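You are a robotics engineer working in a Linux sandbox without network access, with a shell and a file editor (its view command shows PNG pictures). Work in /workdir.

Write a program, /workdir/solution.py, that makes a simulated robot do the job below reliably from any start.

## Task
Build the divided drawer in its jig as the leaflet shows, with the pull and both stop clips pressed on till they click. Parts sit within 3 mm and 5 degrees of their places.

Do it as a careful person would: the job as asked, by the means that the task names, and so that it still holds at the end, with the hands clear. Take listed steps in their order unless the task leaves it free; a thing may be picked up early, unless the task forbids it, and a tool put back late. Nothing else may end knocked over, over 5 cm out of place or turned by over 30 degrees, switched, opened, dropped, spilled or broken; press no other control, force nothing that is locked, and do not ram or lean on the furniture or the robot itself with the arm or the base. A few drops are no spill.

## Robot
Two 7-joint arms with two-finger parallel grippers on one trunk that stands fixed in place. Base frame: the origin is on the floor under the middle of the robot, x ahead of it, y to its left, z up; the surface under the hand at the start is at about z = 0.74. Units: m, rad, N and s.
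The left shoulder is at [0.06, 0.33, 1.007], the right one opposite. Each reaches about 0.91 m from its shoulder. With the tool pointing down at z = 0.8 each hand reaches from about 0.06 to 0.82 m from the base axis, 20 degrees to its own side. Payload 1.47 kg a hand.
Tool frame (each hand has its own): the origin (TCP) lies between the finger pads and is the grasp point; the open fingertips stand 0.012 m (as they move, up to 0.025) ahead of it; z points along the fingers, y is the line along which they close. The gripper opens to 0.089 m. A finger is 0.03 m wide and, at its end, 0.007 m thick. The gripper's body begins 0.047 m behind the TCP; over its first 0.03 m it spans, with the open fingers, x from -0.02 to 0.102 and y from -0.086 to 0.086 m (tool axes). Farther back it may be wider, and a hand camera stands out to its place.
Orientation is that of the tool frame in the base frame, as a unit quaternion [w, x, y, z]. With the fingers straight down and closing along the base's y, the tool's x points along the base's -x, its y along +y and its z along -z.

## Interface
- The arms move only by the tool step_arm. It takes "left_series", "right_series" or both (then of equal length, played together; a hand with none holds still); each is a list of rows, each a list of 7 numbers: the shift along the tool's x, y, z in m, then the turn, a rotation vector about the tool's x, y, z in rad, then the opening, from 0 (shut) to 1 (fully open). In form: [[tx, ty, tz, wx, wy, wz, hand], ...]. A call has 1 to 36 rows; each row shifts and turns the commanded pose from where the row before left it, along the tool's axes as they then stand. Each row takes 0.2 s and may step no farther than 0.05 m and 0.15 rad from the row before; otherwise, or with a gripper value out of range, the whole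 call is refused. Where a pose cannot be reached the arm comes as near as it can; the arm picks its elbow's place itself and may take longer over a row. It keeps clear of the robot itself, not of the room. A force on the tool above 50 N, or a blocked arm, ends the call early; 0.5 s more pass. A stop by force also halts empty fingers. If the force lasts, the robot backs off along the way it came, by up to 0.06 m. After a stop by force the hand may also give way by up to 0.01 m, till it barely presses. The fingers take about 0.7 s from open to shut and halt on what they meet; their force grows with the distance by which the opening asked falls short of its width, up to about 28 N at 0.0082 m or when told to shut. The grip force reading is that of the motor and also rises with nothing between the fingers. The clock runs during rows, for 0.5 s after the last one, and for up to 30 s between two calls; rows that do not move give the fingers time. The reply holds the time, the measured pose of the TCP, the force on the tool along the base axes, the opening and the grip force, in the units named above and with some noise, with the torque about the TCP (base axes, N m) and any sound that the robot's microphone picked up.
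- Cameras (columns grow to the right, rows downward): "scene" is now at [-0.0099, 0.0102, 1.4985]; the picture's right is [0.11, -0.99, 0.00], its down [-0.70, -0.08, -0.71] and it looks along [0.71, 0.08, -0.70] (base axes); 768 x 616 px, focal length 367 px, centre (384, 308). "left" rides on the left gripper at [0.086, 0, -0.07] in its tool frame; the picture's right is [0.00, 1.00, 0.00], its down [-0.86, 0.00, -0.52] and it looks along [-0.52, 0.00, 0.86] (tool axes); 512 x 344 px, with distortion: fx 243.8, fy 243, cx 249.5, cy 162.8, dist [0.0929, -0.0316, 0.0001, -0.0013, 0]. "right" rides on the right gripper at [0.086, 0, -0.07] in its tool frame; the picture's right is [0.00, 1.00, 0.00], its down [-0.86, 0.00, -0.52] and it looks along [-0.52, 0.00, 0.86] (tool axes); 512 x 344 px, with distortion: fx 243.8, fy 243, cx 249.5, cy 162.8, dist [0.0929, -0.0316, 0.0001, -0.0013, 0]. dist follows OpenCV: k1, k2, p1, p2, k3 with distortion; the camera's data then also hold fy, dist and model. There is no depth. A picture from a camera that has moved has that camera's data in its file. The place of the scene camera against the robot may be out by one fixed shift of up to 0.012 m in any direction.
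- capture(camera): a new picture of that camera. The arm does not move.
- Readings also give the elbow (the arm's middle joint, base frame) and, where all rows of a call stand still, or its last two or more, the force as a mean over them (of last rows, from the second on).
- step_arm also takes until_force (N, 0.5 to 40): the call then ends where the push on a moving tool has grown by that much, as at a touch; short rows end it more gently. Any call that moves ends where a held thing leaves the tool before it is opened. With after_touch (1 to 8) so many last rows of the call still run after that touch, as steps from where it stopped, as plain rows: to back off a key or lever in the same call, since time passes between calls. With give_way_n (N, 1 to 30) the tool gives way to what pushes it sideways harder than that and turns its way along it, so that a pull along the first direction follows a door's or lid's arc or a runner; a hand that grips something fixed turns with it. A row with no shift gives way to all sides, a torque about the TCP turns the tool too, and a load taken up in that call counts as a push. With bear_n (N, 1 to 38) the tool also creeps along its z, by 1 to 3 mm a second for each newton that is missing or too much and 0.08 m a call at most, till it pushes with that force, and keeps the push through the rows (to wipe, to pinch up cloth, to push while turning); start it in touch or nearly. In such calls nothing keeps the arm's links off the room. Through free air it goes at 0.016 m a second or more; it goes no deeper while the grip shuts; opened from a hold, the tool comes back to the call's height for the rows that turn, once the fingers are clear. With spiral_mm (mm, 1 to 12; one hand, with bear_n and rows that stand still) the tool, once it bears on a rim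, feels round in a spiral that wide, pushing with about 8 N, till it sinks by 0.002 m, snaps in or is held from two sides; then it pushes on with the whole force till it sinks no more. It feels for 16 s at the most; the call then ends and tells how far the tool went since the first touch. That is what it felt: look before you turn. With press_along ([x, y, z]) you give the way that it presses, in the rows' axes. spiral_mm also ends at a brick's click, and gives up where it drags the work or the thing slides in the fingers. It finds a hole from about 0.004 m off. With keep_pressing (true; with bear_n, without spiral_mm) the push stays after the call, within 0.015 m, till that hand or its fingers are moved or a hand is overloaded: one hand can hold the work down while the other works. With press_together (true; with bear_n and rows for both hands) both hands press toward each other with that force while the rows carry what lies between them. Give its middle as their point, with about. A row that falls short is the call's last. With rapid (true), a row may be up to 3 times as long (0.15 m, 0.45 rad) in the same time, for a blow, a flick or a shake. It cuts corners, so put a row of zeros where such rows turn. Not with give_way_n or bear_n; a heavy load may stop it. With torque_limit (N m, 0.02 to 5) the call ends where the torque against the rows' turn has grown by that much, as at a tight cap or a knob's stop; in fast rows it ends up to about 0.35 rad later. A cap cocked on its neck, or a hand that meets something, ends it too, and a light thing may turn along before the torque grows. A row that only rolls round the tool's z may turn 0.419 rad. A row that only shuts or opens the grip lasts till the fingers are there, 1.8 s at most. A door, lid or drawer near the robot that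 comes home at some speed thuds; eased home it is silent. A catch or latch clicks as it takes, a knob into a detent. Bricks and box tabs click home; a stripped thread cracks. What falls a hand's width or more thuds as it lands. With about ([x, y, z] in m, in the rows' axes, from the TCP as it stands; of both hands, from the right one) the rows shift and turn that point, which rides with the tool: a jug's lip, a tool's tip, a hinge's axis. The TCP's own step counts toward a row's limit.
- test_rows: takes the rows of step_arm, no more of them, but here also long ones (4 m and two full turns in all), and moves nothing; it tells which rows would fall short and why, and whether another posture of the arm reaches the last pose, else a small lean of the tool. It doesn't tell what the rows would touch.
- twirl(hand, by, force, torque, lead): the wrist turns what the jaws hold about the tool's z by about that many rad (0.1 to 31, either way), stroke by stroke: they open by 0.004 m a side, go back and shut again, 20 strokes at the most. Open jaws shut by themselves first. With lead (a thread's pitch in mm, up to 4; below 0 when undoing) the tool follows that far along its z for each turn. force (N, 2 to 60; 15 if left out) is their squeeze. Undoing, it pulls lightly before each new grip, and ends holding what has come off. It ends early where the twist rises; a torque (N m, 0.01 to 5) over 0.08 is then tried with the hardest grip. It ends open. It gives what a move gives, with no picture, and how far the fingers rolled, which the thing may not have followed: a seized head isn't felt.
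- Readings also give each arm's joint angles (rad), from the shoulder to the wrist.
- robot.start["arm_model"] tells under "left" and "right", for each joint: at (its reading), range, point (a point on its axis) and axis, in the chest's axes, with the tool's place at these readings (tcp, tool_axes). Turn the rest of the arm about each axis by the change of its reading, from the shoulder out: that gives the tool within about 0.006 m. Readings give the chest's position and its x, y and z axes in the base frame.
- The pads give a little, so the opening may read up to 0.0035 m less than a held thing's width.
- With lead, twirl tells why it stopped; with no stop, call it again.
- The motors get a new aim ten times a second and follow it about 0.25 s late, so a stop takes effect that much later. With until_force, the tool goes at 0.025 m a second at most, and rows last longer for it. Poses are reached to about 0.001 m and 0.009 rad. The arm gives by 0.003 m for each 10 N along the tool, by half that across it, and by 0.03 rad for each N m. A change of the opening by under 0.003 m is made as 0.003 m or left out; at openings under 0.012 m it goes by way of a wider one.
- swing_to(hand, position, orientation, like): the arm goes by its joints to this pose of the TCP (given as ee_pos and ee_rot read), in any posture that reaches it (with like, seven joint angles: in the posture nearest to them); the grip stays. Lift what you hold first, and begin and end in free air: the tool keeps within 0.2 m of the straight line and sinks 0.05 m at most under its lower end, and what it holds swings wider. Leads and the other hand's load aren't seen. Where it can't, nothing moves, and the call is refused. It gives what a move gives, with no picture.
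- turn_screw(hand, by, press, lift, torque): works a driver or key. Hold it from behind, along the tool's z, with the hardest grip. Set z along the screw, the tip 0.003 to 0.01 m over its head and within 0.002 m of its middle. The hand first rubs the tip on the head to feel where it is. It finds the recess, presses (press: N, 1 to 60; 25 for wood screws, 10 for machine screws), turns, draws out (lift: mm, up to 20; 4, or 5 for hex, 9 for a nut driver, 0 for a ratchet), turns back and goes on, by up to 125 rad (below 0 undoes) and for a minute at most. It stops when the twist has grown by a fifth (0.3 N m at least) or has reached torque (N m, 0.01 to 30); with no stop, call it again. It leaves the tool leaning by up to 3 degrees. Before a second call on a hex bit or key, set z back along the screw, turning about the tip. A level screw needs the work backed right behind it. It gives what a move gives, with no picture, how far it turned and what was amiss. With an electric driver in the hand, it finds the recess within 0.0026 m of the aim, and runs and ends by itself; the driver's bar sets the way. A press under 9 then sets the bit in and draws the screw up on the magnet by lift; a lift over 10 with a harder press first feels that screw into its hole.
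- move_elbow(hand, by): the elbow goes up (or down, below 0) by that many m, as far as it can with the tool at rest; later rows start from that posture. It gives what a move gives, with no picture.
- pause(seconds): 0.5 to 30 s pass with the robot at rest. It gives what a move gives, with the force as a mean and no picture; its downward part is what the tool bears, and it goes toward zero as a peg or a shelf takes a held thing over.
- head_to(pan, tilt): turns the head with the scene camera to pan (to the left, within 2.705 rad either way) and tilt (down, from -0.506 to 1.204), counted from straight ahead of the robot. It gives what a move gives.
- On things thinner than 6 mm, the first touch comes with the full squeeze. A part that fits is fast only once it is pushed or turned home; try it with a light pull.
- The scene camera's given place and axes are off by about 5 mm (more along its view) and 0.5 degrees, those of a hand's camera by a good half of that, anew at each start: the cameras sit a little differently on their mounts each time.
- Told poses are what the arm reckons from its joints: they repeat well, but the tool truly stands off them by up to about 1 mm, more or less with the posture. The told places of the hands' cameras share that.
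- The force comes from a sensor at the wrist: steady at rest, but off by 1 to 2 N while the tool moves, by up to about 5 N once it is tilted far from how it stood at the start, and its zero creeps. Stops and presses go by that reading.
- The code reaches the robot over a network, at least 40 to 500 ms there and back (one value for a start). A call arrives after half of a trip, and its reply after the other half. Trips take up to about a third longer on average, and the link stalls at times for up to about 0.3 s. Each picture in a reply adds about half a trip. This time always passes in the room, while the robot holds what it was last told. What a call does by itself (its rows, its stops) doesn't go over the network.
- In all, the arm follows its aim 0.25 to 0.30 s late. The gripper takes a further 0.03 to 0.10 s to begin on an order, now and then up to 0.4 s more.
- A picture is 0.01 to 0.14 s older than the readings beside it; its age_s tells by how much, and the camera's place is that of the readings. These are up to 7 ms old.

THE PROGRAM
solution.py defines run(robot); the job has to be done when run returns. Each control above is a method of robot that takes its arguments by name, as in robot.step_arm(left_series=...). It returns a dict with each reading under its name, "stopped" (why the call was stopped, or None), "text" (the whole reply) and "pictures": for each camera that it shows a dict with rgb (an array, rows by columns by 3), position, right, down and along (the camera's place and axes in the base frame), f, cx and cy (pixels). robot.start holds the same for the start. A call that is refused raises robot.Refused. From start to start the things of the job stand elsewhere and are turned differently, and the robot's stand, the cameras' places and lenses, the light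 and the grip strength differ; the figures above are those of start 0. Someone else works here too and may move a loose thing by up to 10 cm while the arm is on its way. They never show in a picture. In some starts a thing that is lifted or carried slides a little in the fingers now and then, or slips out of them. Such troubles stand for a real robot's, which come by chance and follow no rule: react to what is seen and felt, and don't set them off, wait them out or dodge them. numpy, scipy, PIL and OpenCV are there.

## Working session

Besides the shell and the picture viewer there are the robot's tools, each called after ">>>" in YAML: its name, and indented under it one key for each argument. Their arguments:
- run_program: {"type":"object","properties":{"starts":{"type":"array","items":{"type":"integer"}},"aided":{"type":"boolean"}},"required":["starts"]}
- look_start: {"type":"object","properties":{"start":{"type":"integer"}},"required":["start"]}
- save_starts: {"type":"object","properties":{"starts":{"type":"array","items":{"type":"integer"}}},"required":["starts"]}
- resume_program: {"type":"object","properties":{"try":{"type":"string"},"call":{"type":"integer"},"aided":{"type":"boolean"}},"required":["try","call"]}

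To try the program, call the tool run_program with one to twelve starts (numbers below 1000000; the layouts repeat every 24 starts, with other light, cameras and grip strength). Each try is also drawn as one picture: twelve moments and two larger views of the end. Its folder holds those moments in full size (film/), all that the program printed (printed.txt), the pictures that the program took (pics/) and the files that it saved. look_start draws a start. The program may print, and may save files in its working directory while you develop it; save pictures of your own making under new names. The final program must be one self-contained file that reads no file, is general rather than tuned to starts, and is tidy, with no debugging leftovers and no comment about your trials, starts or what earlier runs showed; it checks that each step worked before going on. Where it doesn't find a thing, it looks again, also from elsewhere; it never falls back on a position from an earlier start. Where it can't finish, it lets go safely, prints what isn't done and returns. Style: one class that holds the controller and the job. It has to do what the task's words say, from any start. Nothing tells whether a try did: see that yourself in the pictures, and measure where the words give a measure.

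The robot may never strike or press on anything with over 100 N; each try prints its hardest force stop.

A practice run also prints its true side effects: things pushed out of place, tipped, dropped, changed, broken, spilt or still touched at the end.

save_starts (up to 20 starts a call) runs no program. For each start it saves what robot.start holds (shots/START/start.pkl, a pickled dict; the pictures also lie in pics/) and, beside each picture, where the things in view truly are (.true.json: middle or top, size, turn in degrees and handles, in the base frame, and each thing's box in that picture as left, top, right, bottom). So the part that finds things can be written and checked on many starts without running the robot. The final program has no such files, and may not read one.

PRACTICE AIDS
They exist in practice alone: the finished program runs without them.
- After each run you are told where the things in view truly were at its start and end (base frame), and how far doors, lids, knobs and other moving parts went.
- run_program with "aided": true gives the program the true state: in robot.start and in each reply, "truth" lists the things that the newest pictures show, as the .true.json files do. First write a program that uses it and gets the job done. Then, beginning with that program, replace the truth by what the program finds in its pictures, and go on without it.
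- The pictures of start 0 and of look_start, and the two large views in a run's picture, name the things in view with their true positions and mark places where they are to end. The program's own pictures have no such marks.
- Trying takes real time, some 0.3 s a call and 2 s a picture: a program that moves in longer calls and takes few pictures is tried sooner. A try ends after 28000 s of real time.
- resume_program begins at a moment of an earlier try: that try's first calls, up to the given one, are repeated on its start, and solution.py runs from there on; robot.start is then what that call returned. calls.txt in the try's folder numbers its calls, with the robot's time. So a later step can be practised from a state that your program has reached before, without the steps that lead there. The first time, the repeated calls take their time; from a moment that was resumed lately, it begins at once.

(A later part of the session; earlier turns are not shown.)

```bash
cd /workdir; wc -l src/*.py; cat src/a0_head.py src/a1_init.py src/b_shape.py
```

```text
   172 src/a0_head.py
    48 src/a1_init.py
   105 src/b_shape.py
    65 src/c_arm.py
   220 src/d_move.py
   429 src/e_plan.py
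   109 src/f_view.py
   157 src/g_fit.py
   116 src/h_survey.py
   318 src/i_find.py
   228 src/m_job.py
   141 src/n_job.py
  2108 total
"""Builds the divided drawer in its jig, with two arms, three cameras and the sense of touch.

Poses are 4 x 4 matrices in the base frame and lengths are metres, except in the tables of boxes,
which are in millimetres. A part's frame has its origin in the middle of its foot, x along its
length and z up. The jig's frame lies on the bench under the middle of the drawer, x to the back.
"""
import itertools
from contextlib import suppress

import cv2
import numpy as np
from numpy.linalg import inv, norm
from scipy import ndimage
from scipy.spatial import cKDTree
from scipy.spatial.transform import Rotation

MM = 0.001
HANDS = ("left", "right")
BENCH = 0.74
FULL_OPENING = 0.0888
PARTITION = 0.004
TURN_STEP = np.radians(0.5)
# How well a shape's outline may match the pictures.
FAINT, LIKELY, SURE = 0.45, 0.8, 1.15

# Boxes are (x from, x to, y from, y to, z from, z to) and count for both signs of x.
# A shape is its solid boxes less its hollow ones.
WALL = [(0, 150, -8, 8, 0, 68)]
WALL_SLOTS = [(39.1, 47.9, 0, 8, 0, 68), (129.3, 138.7, 4, 8, 0, 68), (128.3, 139.7, 0, 4, 0, 68)]
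SHAPES = {
    "bottom": ([(0, 105, -150, 150, 0, 7), (0, 89, -150, 150, 0, 13.5)], []),
    "felt": ([(0, 87.3, -126.6, 126.6, 13.6, 13.7)], []),
    "front": (WALL, WALL_SLOTS + [(0, 25.5, -8, 8, 65, 68)]),
    "back": (WALL, WALL_SLOTS + [(76.5, 101.5, -8, 8, 65, 68)]),
    "side": ([(0, 89, -6, 6, 0, 61), (89, 92.7, -4.4, 4.4, 0, 61), (92.7, 96.5, -5.3, 5.3, 0, 61)],
             [(27.1, 35.9, 1.2, 6, 0, 61)]),
    "short divider": ([(0, 96, -4, 4, 0, 42)], [(26.75, 36.25, -4, 4, 20, 42)]),
    "long divider": ([(0, 132, -4, 4, 0, 42)], [(38.75, 48.25, -4, 4, 0, 22)]),
    "bin": ([(0, 37.7, -24.8, 24.8, 3, 44), (0, 35.5, -22.5, 22.5, 0, 3)], [(2, 35.5, -22.5, 22.5, 3, 44)]),
    "pull": ([(0, 25, -21, 21, 0, 14)], [(0, 25, 1.5, 18, 0, 11), (0, 25, -18, -1.5, 0, 11)]),
    "clip": ([(0, 12, -11.5, 11.5, 0, 14), (0, 12, -4, 4, 14, 28)], [(0, 12, -8.5, 8.5, 0, 11)]),
    "jig": ([(0, 121, -166, 166, 0, 5), (56, 121, 151, 166, 0, 21), (56, 121, -166, -151, 0, 21),
             (106, 121, 81, 166, 0, 21), (106, 121, -166, -81, 0, 21)], []),
    "rack": ([(0, 65, -24, 24, -4, 0), (45, 65, -24, 24, 0, 18.5)], []),
    "sheet": ([(0, 210, 0, 0.1, 0, 300)], []),
    "leaflet": ([(0, 215, -5, 12, 0, 310)], []),
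    "bench": ([(0, 2000, -2000, 2000, -500, 0)], []),
    "trunk": ([(0, 50, -80, 20, 0, 850), (255, 405, -15, 135, 0, 330)], []),
}
PANELS = ("front", "back", "side", "short divider", "long divider")
PRESS_POINTS = {"pull": (0, 9.75, 14), "clip": (0, 0, 28)}
PULL_SEAMS = (-1.5, -18.3)
# Roll and pitch (degrees) at which parts can lie on the bench, the upright way first.
BOX_RESTS = ((0, 0), (90, 0), (-90, 0), (180, 0), (0, 90), (0, -90))
RESTS = {"bin": BOX_RESTS, "pull": BOX_RESTS, "clip": ((0, 0), (119, 0), (-119, 0), *BOX_RESTS[3:]),
         **dict.fromkeys(PANELS, BOX_RESTS[:3])}
SYMMETRIC = ("short divider", "long divider", "bin", "clip")

# The leaflet's steps: name, shape, colour, place in the jig (mm, mm, mm, degrees), and how far
# the part has to go down (mm) from where it first meets the others.
STEPS = [
    ("back", "back", "pale", (97, 0, 7, 90), 14),
    ("front", "front", "white", (-97, 0, 7, -90), 14),
    ("left side", "side", "pale", (0, 134, 13.7, 180), 61.3),
    ("right side", "side", "pale", (0, -134, 13.7, 0), 61.3),
    ("right short divider", "short divider", "brown", (0, -43.5, 13.7, 0), 61.3),
    ("left short divider", "short divider", "brown", (0, 43.5, 13.7, 0), 61.3),
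    ("far long divider", "long divider", "brown", (31.5, 0, 13.7, 90), 61.3),
    ("near long divider", "long divider", "brown", (-31.5, 0, 13.7, 90), 61.3),
    ("green bin", "bin", "green", (62.2, 87.7, 13.7, 90), 61.3),
    ("yellow bin", "bin", "yellow", (62.2, 0, 13.7, 90), 61.3),
    ("blue bin", "bin", "blue", (62.2, -87.7, 13.7, 90), 61.3),
    ("pull", "pull", "white", (-106.75, 0, 61, -90), 14),
    ("left clip", "clip", "orange", (97, 89, 61, 90), 14),
    ("right clip", "clip", "orange", (97, -89, 61, 90), 14),
]

# Colours against the bench's, as logarithms: red over green, blue over green and brightness; the direction
# (degrees) in which the first two vary most; and how much they vary along it, across it and in brightness.
COLOURS = {
    "bench": (0, 0, -0.03, 115, 0.03, 0.012, 0.16),
    "beech": (0.1, -0.12, -0.5, 115, 0.055, 0.025, 0.32),
    "pale": (0.06, -0.16, -0.17, 117, 0.12, 0.018, 0.27),
    "white": (-0.04, 0.105, -0.1, 120, 0.04, 0.014, 0.25),
    "brown": (0.23, -0.18, -0.67, 123, 0.11, 0.03, 0.33),
    "felt": (-0.12, 0.07, -0.3, 110, 0.03, 0.018, 0.18),
    "green": (-0.46, -0.31, -0.75, 30, 0.17, 0.09, 0.45),
    "yellow": (0.15, -0.95, -0.32, 96, 0.35, 0.07, 0.3),
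    "blue": (-0.42, 0.45, -0.63, 139, 0.17, 0.06, 0.42),
    "orange": (0.36, -0.62, -0.13, 118, 0.24, 0.06, 0.22),
    "finger": (0.03, -0.03, -1.25, 120, 0.06, 0.03, 0.3),
}

# The outline of a finger as its camera sees it: edges from the middle of the pad's end, anticlockwise.
FINGER_EDGES = [((7.05, 14, -27), (7.05, 14, -12)), ((15.15, 7.03, -17), (15.15, 7.03, -3)),
                ((14.7, 6.3, -1.2), (14.7, 2.7, -1.2)), ((11, 0.13, -0.57), (-11, 0.13, -0.57)),
                ((-15.4, 0.15, -5), (-15.4, 0.15, -28))]

# What lies behind the fingers, in the tool's frame: palm, body, wrist, plug, camera and its stalk.
HAND_BODY = [(-25, 35, -55, 55, -60, -44), (-41, 41, -55, 55, -150, -58), (-41, 41, -41, 41, -240, -150),
             (-60, -40, -21, 21, -121, -77), (69, 113, -24, 24, -100, -63), (40, 70, -12, 12, -135, -85)]


def shift(x=0.0, y=0.0, z=0.0):
    pose = np.eye(4)
    pose[:3, 3] = x, y, z
    return pose


def twist(vector):
    pose = np.eye(4)
    pose[:3, :3] = cv2.Rodrigues(np.asarray(vector, float))[0]
    return pose


def turn(axis, degrees):
    return twist(np.eye(3)["xyz".index(axis)] * np.radians(degrees))


def rotation_vector(pose):
    return Rotation.from_matrix(pose[:3, :3]).as_rotvec()


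def carry(pose, points):
    return points @ np.swapaxes(pose[..., :3, :3], -1, -2) + pose[..., None, :3, 3]


def unit(vectors):
    return vectors / (norm(vectors, axis=-1, keepdims=True) + 1e-12)


def nudges(frame, steps):
    """Motions by these steps (a shift and a rotation vector each) along and about a frame's axes."""
    poses = np.tile(np.eye(4), (len(steps), 1, 1))
    poses[:, :3, :3], poses[:, :3, 3] = Rotation.from_rotvec(steps[:, 3:]).as_matrix(), steps[:, :3]
    return frame @ poses @ inv(frame)


def spread(x, y, z, roll=0.0, pitch=0.0, yaw=0.0):
    """How far a pose may be off, from millimetres and degrees."""
    return np.r_[np.array([x, y, z]) * MM, np.radians([roll, pitch, yaw])] + 1e-7


def heading(pose):
    return np.degrees(np.arctan2(pose[1, 0], pose[0, 0]))


def tilt(pose):
    return np.degrees(np.arccos(np.clip(pose[2, 2], -1, 1)))


def attitude(pose):
    """Roll and pitch in degrees."""
    return np.degrees(np.arctan2(pose[2, 1], pose[2, 2])), -np.degrees(np.arcsin(np.clip(pose[2, 0], -1, 1)))


def other_hand(hand):
    return HANDS[hand == "left"]


class Record:
    """A few named values."""

    def __init__(self, **values):
        vars(self).update(values)


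class Setback(Exception):
    """A step did not work; the message says how."""


class DrawerBuilder:
    """The controller of both arms, and the job."""

    def __init__(self, robot):
        self.robot = robot
        self.now = robot.start
        self.arms = {hand: self.read_arm(hand) for hand in HANDS}
        self.aim = {hand: self.tool(hand) for hand in HANDS}
        self.opening = {hand: self.width(hand) for hand in HANDS}
        self.mounts = {camera: np.eye(4) for camera in HANDS + ("scene",)}
        self.cameras = {hand: inv(self.aim[hand]) @ self.camera_pose(robot.start["pictures"][hand]) for hand in HANDS}
        self.shapes = {kind: self.make_shape(*boxes) for kind, boxes in SHAPES.items()}
        self.shapes["pull"].edges = np.vstack([self.shapes["pull"].edges,
                                               np.array([[(-25, y, 14), (25, y, 14)] for y in PULL_SEAMS]) * MM])
        self.skins = {}
        self.clicks = 0
        self.bare = np.array([(x, y, 0.1) for x in np.arange(0.45, 0.8, 0.02) for y in np.arange(-0.55, 0.55, 0.02)])
        self.balance = {}
        self.chance = np.random.default_rng(0)
        self.jig = self.overview = self.bare_tree = None
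        self.fixtures = []
        self.bench = self.add_fixture("bench", shift(z=BENCH))
        self.add_fixture("trunk", shift(z=BENCH) @ turn("z", -90))
        self.parts = [Record(name=name, kind=kind, colour=colour, drop=drop * MM, pose=None, hand=None, grip=None,
                             grasp=None, seen=None, stood=None, edges=None, planned=None, tried=[], misfits=0,
                             place=shift(x * MM, y * MM, z * MM) @ turn("z", yaw), shaken=False, clicked=False, done=False)
                      for name, kind, colour, (x, y, z, yaw), drop in STEPS]

    def add_fixture(self, kind, pose):
        self.fixtures.append(Record(name=kind, kind=kind, pose=pose, hand=None))
        return self.fixtures[-1]

    # ------------------------------------------------------------------ readings

    def tool(self, hand):
        w, x, y, z = self.now[hand + "_ee_rot"]
        pose = shift(*self.now[hand + "_ee_pos"])
        pose[:3, :3] = Rotation.from_quat([x, y, z, w]).as_matrix()
        return pose

    def joints(self, hand):
        return np.array(self.now[hand + "_joint angles"])

    def force(self, hand):
        return np.array(self.now[hand + "_ft_force"])

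    def width(self, hand):
        return self.now[hand + "_grip_width"]

    # ------------------------------------------------------------------ shapes and room

    @staticmethod
    def box_skin(boxes, spacing):
        """Points all over the faces of boxes."""
        points = []
        for box in boxes:
            lines = [np.linspace(a, b, int((b - a) / spacing) + 2) for a, b in box.reshape(3, 2)]
            grid = np.stack(np.meshgrid(*lines, indexing="ij"), -1).reshape(-1, 3)
            points.append(grid[((grid == box[0::2]) | (grid == box[1::2])).any(1)])
        return np.vstack(points)

    def make_shape(self, solid, hollow):
        """The boxes that fill a shape, points on its skin, and the ends of its edges."""
        solid, hollow = ([np.array(box) * MM for a, b, *rest in boxes for box in ((a, b, *rest), (-b, -a, *rest))]
                         for boxes in (solid, hollow))
        cuts = [np.unique([box[2 * k:2 * k + 2] for box in solid + hollow]) for k in range(3)]
        middles = np.stack(np.meshgrid(*[(c[1:] + c[:-1]) / 2 for c in cuts], indexing="ij"), -1)
        filled = np.zeros(middles.shape[:3], bool)
        for boxes, value in ((solid, True), (hollow, False)):
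            for box in boxes:
                filled[((middles > box[0::2]) & (middles < box[1::2])).all(-1)] = value
        cells = []
        for j, k in np.ndindex(filled.shape[1:]):
            for run, in ndimage.find_objects(ndimage.label(filled[:, j, k])[0]):
                cells.append([*cuts[0][[run.start, run.stop]], *cuts[1][j:j + 2], *cuts[2][k:k + 2]])
        edges = []
        for axis in range(3):
            first, second = (axis + 1) % 3, (axis + 2) % 3
            padded = np.pad(filled.transpose(axis, first, second), ((0, 0), (1, 1), (1, 1))).astype(int)
            count = padded[:, 1:, 1:] + padded[:, :-1, 1:] + padded[:, 1:, :-1] + padded[:, :-1, :-1]
            for j, k in np.ndindex(count.shape[1:]):
                for run, in ndimage.find_objects(ndimage.label(count[:, j, k] % 2)[0]):
                    edges.append([np.roll([end, cuts[first][j], cuts[second][k]], axis)
                                  for end in cuts[axis][[run.start, run.stop]]])
        shape = self.block(np.array(cells))
        shape.skin, shape.edges = self.box_skin(shape.cells, max(0.014, shape.size.max() / 25)), np.array(edges)
        return shape

    @staticmethod
    def block(cells):
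        low, high = cells[:, 0::2].min(0), cells[:, 1::2].max(0)
        return Record(cells=cells, size=high - low, middle=(low + high) / 2)

    @staticmethod
    def fingertip(opening):
        """How far the fingertips stand ahead of the TCP."""
        return np.sqrt(0.055 ** 2 - (opening / 2 - 0.009) ** 2) - 0.0299

    def finger_boxes(self, opening):
        tip, half = self.fingertip(opening) / MM, opening / 2 / MM
        boxes = [(-15.6, 15.6, half, half + 7, tip - 38, tip), (-9.5, 9.5, half, half + 13, tip - 40, tip - 9),
                 (-10, 10, half, half + 19, tip - 60, tip - 37), (-10, 10, half, half + 33, -45, -25),
                 (-12, 12, 10, min(half + 52, 87), -60, -32)]
        return np.array([box for a, b, c, d, e, f in boxes for box in ((a, b, c, d, e, f), (a, b, -d, -c, e, f))]) * MM

    def hand_skin(self, opening):
        key = round(opening / MM)
        if key not in self.skins:
            self.skins[key] = np.vstack([self.box_skin(self.finger_boxes(key * MM), 0.008),
                                         self.box_skin(np.array(HAND_BODY) * MM, 0.014)])
        return self.skins[key]

    def things(self, but=None):
        """All that stands on the bench, as far as it is known."""
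        return [thing for thing in self.fixtures + self.parts
                if thing.pose is not None and thing.hand is None and thing is not but]

    def obstacles(self, hand):
        """All that a hand has to keep off: the things on the bench, the other hand and its load."""
        other = other_hand(hand)
        self.shapes[other] = self.block(np.vstack([self.finger_boxes(self.width(other)), np.array(HAND_BODY) * MM]))
        load = [Record(kind=part.kind, pose=self.tool(other) @ part.grip) for part in self.parts if part.hand == other]
        return self.things() + load + [Record(kind=other, pose=self.tool(other))]

    def middle(self, thing, pose=None):
        return carry(thing.pose if pose is None else pose, self.shapes[thing.kind].middle[None])[0]

    def clearance(self, kind, pose, things):
        return self.gaps(carry(pose, self.shapes[kind].skin), things).min()

    def gaps(self, points, things, reach=0.06):
        """Each point's distance from the nearest of the things, up to reach."""
        gaps = np.full(len(points), reach)
        middle, extent = (points.max(0) + points.min(0)) / 2, np.ptp(points, axis=0) / 2
        for thing in things:
            shape, spin, origin = self.shapes[thing.kind], thing.pose[:3, :3], thing.pose[:3, 3]
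            half = shape.size / 2 + reach
            if (np.abs((middle - origin) @ spin - shape.middle) > half + extent @ np.abs(spin)).any():
                continue
            local = (points - origin) @ spin
            near = (np.abs(local - shape.middle) < half).all(1)
            if near.any():
                outside = np.maximum(shape.cells[:, 0::2] - local[near, None], local[near, None] - shape.cells[:, 1::2])
                gaps[near] = np.minimum(gaps[near], norm(np.maximum(outside, 0), axis=2).min(1))
        return gaps

    def is_clear(self, hand, joints, tool, points, things, margin):
        """Whether the forearm, and these points that ride with the tool, keep off the things and the other shoulder."""
        pivots = self.forward(hand, joints)[1]
        arm = np.vstack([np.linspace(pivots[3], pivots[4], 8), pivots[6]])
        return (norm(arm - self.arms[other_hand(hand)].shoulder, axis=1).min() > 0.225
                and self.gaps(carry(tool, points), things, margin).min() >= margin
                and self.gaps(arm, [thing for thing in things if thing.kind != "trunk"], 0.06).min() >= 0.06)
```

```bash
cd /workdir; cat src/c_arm.py src/d_move.py
```

```text
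    # ------------------------------------------------------------------ kinematics

    def read_arm(self, hand):
        start = self.robot.start
        model = start["arm_model"][hand]
        chest = shift(*start["chest position"])
        chest[:3, :3] = np.transpose(start["chest axes"])
        tool = shift(*model["tcp"])
        tool[:3, :3] = Rotation.from_matrix(np.transpose(model["tool_axes"])).as_matrix()
        tool = chest @ tool
        points, axes = carry(chest, np.array(model["point"])), np.array(model["axis"]) @ chest[:3, :3].T
        wrist = carry(inv(tool), points)[4]
        return Record(at=np.array(model["at"]), limits=np.transpose(model["range"]) + [[0.09], [-0.09]], tool=tool,
                      points=points, axes=axes / norm(axes, axis=1, keepdims=True), shoulder=points[0],
                      length=-wrist[2], offset=norm(wrist[:2]),
                      span=norm(points[3] - points[0]) + norm(points[4] - points[3]) - 0.011)

    def forward(self, hand, joints):
        """The tool's pose, and a point on each joint's axis and its direction."""
        arm = self.arms[hand]
        spin, offset, points, axes = np.eye(3), np.zeros(3), np.empty((7, 3)), np.empty((7, 3))
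        for k in range(7):
            points[k], axes[k] = spin @ arm.points[k] + offset, spin @ arm.axes[k]
            spin = spin @ cv2.Rodrigues(arm.axes[k] * (joints[k] - arm.at[k]))[0]
            offset = points[k] - spin @ arm.points[k]
        whole = shift(*offset)
        whole[:3, :3] = spin
        return whole @ arm.tool, points, axes

    def distance(self, places, hands=HANDS):
        """How far places on the bench lie from the nearest of the shoulders."""
        return np.min([norm((places - self.arms[hand].shoulder)[..., :2], axis=-1) for hand in hands], axis=0)

    def slack(self, hand, tool):
        """How much farther the arm could comfortably stretch."""
        arm = self.arms[hand]
        flange = tool[:3, 3] - arm.length * tool[:3, 2] - arm.shoulder
        ahead = flange @ tool[:3, 2]
        return arm.span - np.hypot(ahead, norm(flange - ahead * tool[:3, 2]) - arm.offset)

    def solve(self, hand, tool, seed=None):
        """Joint angles for a pose with the elbow as upright as may be, or None."""
        arm = self.arms[hand]
        low, high = arm.limits
        if self.slack(hand, tool) < -0.003:
            return None
        if seed is None:
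            flange = tool[:3, 3] - arm.length * tool[:3, 2] - arm.shoulder
            seed = np.array([-np.arctan2(flange[1], flange[0]), 0.3, 0, 1.5, 0, 1, 0])
            rest = inv(self.forward(hand, seed)[0]) @ tool
            seed[6] = -np.arctan2(rest[1, 0] - rest[0, 1], rest[0, 0] + rest[1, 1])
        joints = np.clip(seed, low, high)
        for _ in range(60):
            now, points, axes = self.forward(hand, joints)
            error = np.r_[tool[:3, 3] - now[:3, 3], 0.3 * rotation_vector(tool @ inv(now)), -0.003 * joints[2]]
            slopes = np.vstack([np.cross(axes, now[:3, 3] - points).T, 0.3 * axes.T, 0.003 * np.eye(7)[2]])
            for _ in range(2):
                step = np.linalg.solve(slopes.T @ slopes + 1e-5 * np.eye(7), slopes.T @ error)
                slopes[:, ((joints <= low) & (step < 0)) | ((joints >= high) & (step > 0))] = 0
            joints = np.clip(joints + step / max(1, np.abs(step).max() / 0.3), low, high)
            if np.abs(step).max() < 0.002:
                break
        easy = abs(joints[2]) < 0.9 and abs(joints[4]) < 2.2 and -1.4 < joints[5] < 2.4
        return joints if easy and norm(error[:6]) < MM else None

    # ------------------------------------------------------------------ motion

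    def held(self, hand):
        return next((part for part in self.parts if part.hand == hand), None)

    def load(self, hand):
        """Points on the hand and on what it holds, in the tool's frame."""
        part = self.held(hand)
        points = self.hand_skin(self.width(hand))
        return points if part is None else np.vstack([points, carry(part.grip, self.shapes[part.kind].skin)])

    def holds(self, hand, grasp):
        return max(grasp.least - 0.0035, grasp.least / 2) < self.width(hand) < grasp.width + 0.0035

    def heed(self, hand, reply):
        """Takes in the reply to a move, and returns why it stopped early, if it did."""
        self.now = reply
        self.clicks += any(sound in str(reply.get("heard")) for sound in ("snap", "click"))
        short = "out of reach" in reply["text"]
        if reply["stopped"] or short:
            self.aim[hand] = self.tool(hand)
        for part in self.parts:
            if part.hand and self.opening[part.hand] == 0 and self.width(part.hand) < part.grasp.least / 2:
                part.seen = self.tool(part.hand) @ part.grip
                part.hand = part.pose = None
                self.shake()
                raise Setback(f"the {part.name} slipped out of the fingers")
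        if short:
            raise Setback(f"the {hand} arm fell short")
        return reply["stopped"]

    def follow(self, hand, poses, pace, rest=0, **options):
        """Moves the tool in straight lines through poses, then waits `rest` rows. Returns why it stopped, if it did."""
        grip, rows = min(self.opening[hand] / FULL_OPENING, 1.0), []
        for start, end in zip([self.aim[hand]] + poses, poses):
            way, spin = (end - start)[:3, 3], rotation_vector(inv(start) @ end)
            count = max(1, int(np.ceil(max(norm(way) / pace, norm(spin) / 0.1) - 1e-6)))
            rows += [np.r_[way @ (start @ twist(spin * k / count))[:3, :3] / count, spin / count, grip].tolist()
                     for k in range(count)]
        rows += [[0.0] * 6 + [grip]] * rest
        for first in range(0, len(rows), 36):
            if self.heed(hand, self.robot.step_arm(**{hand + "_series": rows[first:first + 36]}, **options)):
                return self.now["stopped"]
        self.aim[hand] = poses[-1]
        return None

    def glide(self, hand, pose=None, opening=None, pace=0.015, **options):
        if opening is not None:
            self.opening[hand] = opening
        return self.follow(hand, [self.aim[hand] if pose is None else pose], pace, **options)

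    def lift(self, hand, height, **options):
        return self.glide(hand, shift(z=height) @ self.aim[hand], **options)

    def settle(self, hand, pose):
        """Brings the measured pose as near to this one as the arm's steps allow."""
        self.glide(hand, pose, rest=2)
        for _ in range(3):
            tool = self.tool(hand)
            way = np.round(0.92 * (pose - tool)[:3, 3] / MM) * MM
            spin = np.round(0.92 * rotation_vector(pose @ inv(tool)) / TURN_STEP) * TURN_STEP
            if not (way.any() or spin.any()):
                break
            aim = twist(spin) @ self.aim[hand]
            aim[:3, 3] = self.aim[hand][:3, 3] + way
            self.glide(hand, aim, rest=2)

    def route(self, hand, start, end, points, things, splits=2):
        """Postures to swing through from one posture to another, clear of all things, or None."""
        path = np.linspace(start, end, int(np.abs(end - start).max() / 0.06) + 3)
        tools = np.array([self.forward(hand, joints)[0] for joints in path])
        places = tools[:, :3, 3]
        astray = norm(places - np.linspace(places[0], places[-1], len(path)), axis=1).max()
        sag = places[[0, -1], 2].min() - places[:, 2].min()
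        margin = np.clip(min(self.gaps(carry(tool, points), things).min() for tool in tools[[0, -1]]) - 0.003, MM, 0.02)
        if astray < 0.25 and sag < 0.07 and all(
                self.is_clear(hand, joints, tool, points, things, margin) for joints, tool in zip(path, tools)):
            return [end] if astray < 0.15 and sag < 0.035 else list(np.linspace(start, end, 4)[1:])
        inward = (self.arms[hand].shoulder - places.mean(0)) * [1, 1, 0]
        for up, back, share in itertools.product((0.02, 0.08, 0.16), (0.03, 0.1), (0.5, 0, 1)) if splits else ():
            k = round(share * (len(path) - 1))
            middle = shift(*inward / norm(inward) * back) @ tools[k]
            middle[2, 3] = places[[0, k, -1], 2].max() + up
            between = self.solve(hand, middle, path[k])
            if between is not None and self.is_clear(hand, between, middle, points, things, 0.025):
                first = self.route(hand, start, between, points, things, splits - 1)
                second = first and self.route(hand, between, end, points, things, splits - 1)
                if second:
                    return first + second
        return None

    def swing(self, hand, pose, seed=None):
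        """Takes the tool to a pose in free air, by the joints."""
        end = self.solve(hand, pose, seed)
        if end is None:
            raise Setback(f"the {hand} arm does not reach that far")
        route = self.route(hand, self.joints(hand), end, self.load(hand), self.obstacles(hand))
        if route is None:
            self.now = self.robot.move_elbow(hand=hand, by=0.15)
            route = self.route(hand, self.joints(hand), end, self.load(hand), self.obstacles(hand))
        if route is None:
            raise Setback(f"the {hand} arm finds no free way")
        for joints in route:
            goal = pose if joints is route[-1] else self.forward(hand, joints)[0]
            if self.held(hand) and self.carry_leg(hand, joints, goal) or self.swing_leg(hand, joints, goal):
                raise Setback(f"the {hand} arm was stopped on its way")

    def carry_leg(self, hand, joints, pose):
        """Covers a swing's way in rows, which is gentler on a load."""
        path = np.linspace(self.joints(hand), joints, 40)
        tools = [self.forward(hand, between)[0] for between in path]
        steps = [max(norm((b - a)[:3, 3]) / 0.025, norm(rotation_vector(inv(a) @ b)) / 0.1) for a, b in zip(tools, tools[1:])]
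        count = int(np.ceil(1.1 * sum(steps)))
        shares = np.interp(np.linspace(0, sum(steps), count + 1)[1:-1], np.cumsum([0] + steps), np.linspace(0, 1, 40))
        return self.follow(hand, [self.forward(hand, path[0] + share * (joints - path[0]))[0] for share in shares] + [pose], 0.03)

    def swing_leg(self, hand, joints, pose):
        """One swing; while it is refused, the same way is covered piece by piece in straight lines."""
        if np.abs(self.joints(hand) - joints).max() < 0.4 and norm((self.tool(hand) - pose)[:3, 3]) < 0.004:
            return self.glide(hand, pose) if self.aim[hand] is not pose else None
        x, y, z, w = Rotation.from_matrix(pose[:3, :3]).as_quat().tolist()
        for between in np.linspace(self.joints(hand), joints, 6)[1:]:
            try:
                reply = self.robot.swing_to(hand=hand, position=pose[:3, 3].tolist(), orientation=[w, x, y, z],
                                            like=joints.tolist())
            except self.robot.Refused:
                if self.glide(hand, self.forward(hand, between)[0], pace=0.025):
                    return self.now["stopped"]
            else:
                self.aim[hand] = pose
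                return self.heed(hand, reply)
        return self.glide(hand, pose)

    def lines(self, part, start, end):
        """Lines over the bench from one place to another. A small part had best go round the drawer, and off the rim."""
        x, y, _ = carry(inv(self.jig.pose), end[None])[0]
        ring = carry(self.jig.pose, np.array(list(itertools.product((-0.155, x, 0.16), (-0.205, y, 0.205), [0]))))
        found = []
        for count in range(1 if part.kind in PANELS else 3):
            for corners in itertools.permutations(ring, count):
                points = np.array([start, *corners, end]) * [1, 1, 0]
                lengths = np.cumsum([0, *norm(np.diff(points, axis=0), axis=1)])
                line = np.transpose([np.interp(np.linspace(0, lengths[-1], 60), lengths, values) for values in points.T])
                over = (np.abs(carry(inv(self.jig.pose), line)[:, :2]) < [0.115, 0.16]).all(1)
                awkward = (self.rim_distance(line) < 0.06) | (self.distance(line) > 0.76)
                risk = lengths[-1] * np.mean(1 + 10 * over + 5 * awkward) + 0.02 * count
                found.append(Record(places=line, length=lengths[-1], risk=risk))
        return sorted(found, key=lambda line: line.risk)

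    @staticmethod
    def headroom(part):
        """How high over the bare bench a part is carried. The smallest would bounce away if they fell far."""
        return 0.01 if part.kind in PRESS_POINTS else 0.03

    def skim(self, trip, line, shares):
        """Tool poses that take a part along a line just above all things, or None.

        For each, `shares` tells how much of the line is done, and how much of the turn between the trip's postures.
        """
        hand, part, joints = trip.hand, trip.part, trip.start
        margin, tools = 0.018 + self.shapes[part.kind].size[0] / 30, []
        for moved, turned in shares:
            tool = self.forward(hand, trip.start + turned * (trip.end - trip.start))[0]
            tool[:3, 3] += line.places[round(59 * moved)] - self.middle(part, tool @ trip.grip)
            tool[2, 3] += BENCH + self.headroom(part) - carry(tool, trip.points)[:, 2].min()
            for _ in range(7):
                while self.gaps(carry(tool, trip.points), trip.things, margin).min() < margin:
                    tool[2, 3] += 0.006
                if self.slack(hand, tool) >= 0:
                    break
                tool[:2, 3] += unit((self.arms[hand].shoulder - tool[:3, 3])[:2]) * 0.005
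            tools.append(tool)
        for tool, height in zip(tools, ndimage.maximum_filter1d([tool[2, 3] for tool in tools], 3)):
            tool[2, 3], before = height, joints
            joints = self.solve(hand, tool, before)
            if (joints is None or np.abs(joints - before).max() > 0.7
                    or not self.is_clear(hand, joints, tool, trip.points, trip.things + [self.bench], MM * 8)):
                return None
        return tools if np.abs(joints - trip.end).max() < 1 else None

    def low_way(self, part, hand, grasp, tool, joints, site, tries):
        """Tool poses that take a part, held with the tool and the joints so, to just above a site, or None."""
        grip = part.grip if part.hand else inv(grasp.pose)
        trip = Record(part=part, hand=hand, grip=grip, start=joints, end=self.access(hand, grasp, site),
                      points=np.vstack([self.hand_skin(grasp.width), carry(grip, self.shapes[part.kind].skin)]),
                      things=[thing for thing in self.obstacles(hand) if thing not in (part, self.bench)])
        lines = self.lines(part, self.middle(part, tool @ grip), self.middle(part, site.pose))
        for line in lines[:tries] if trip.end is not None else ():
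            moves, turns = int(line.length / 0.015) + 2, int(np.abs(trip.end - joints).max() / 0.1) + 2
            orders = [np.linspace((0, 0), (1, 1), max(moves, turns)),
                      np.vstack([np.linspace((0, 0), (0, 1), turns), np.linspace((0, 1), (1, 1), moves)[1:]]),
                      np.vstack([np.linspace((0, 0), (1, 0), moves), np.linspace((1, 0), (1, 1), turns)[1:]])]
            ways = list(filter(None, (self.skim(trip, line, shares) for shares in orders)))
            if ways:
                return min(ways, key=lambda way: sum((self.middle(part, pose @ grip)[2] - BENCH) ** 2 for pose in way))
        return None

    def rise(self, hand):
        top = self.overhead(hand, self.aim[hand], self.load(hand))
        if norm((top - self.aim[hand])[:3, 3]) > 0.004:
            self.glide(hand, top)

    def travel(self, hand, pose, seed=None, opening=None):
        """Up, across and down to a pose, with the other arm out of the way."""
        self.park(other_hand(hand))
        near = norm((pose - self.aim[hand])[:3, 3]) < 0.02 and norm(rotation_vector(inv(pose) @ self.aim[hand])) < 0.25
        if not near:
            self.rise(hand)
            self.swing(hand, self.overhead(hand, pose, self.load(hand)), seed)
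        if self.glide(hand, pose, opening, rest=1):
            raise Setback(f"the {hand} arm was stopped on its way down")

    def park(self, hand):
        """Draws an arm back beside its shoulder, out of the other's way and out of the head's view."""
        side = 1 if hand == "left" else -1
        pose = shift(*self.arms[hand].shoulder + [0.14, 0.22 * side, 0.045]) @ turn("z", 20 * side) @ turn("x", 180)
        if norm((pose - self.aim[hand])[:3, 3]) > 0.01:
            self.rise(hand)
            self.swing(hand, pose)
```

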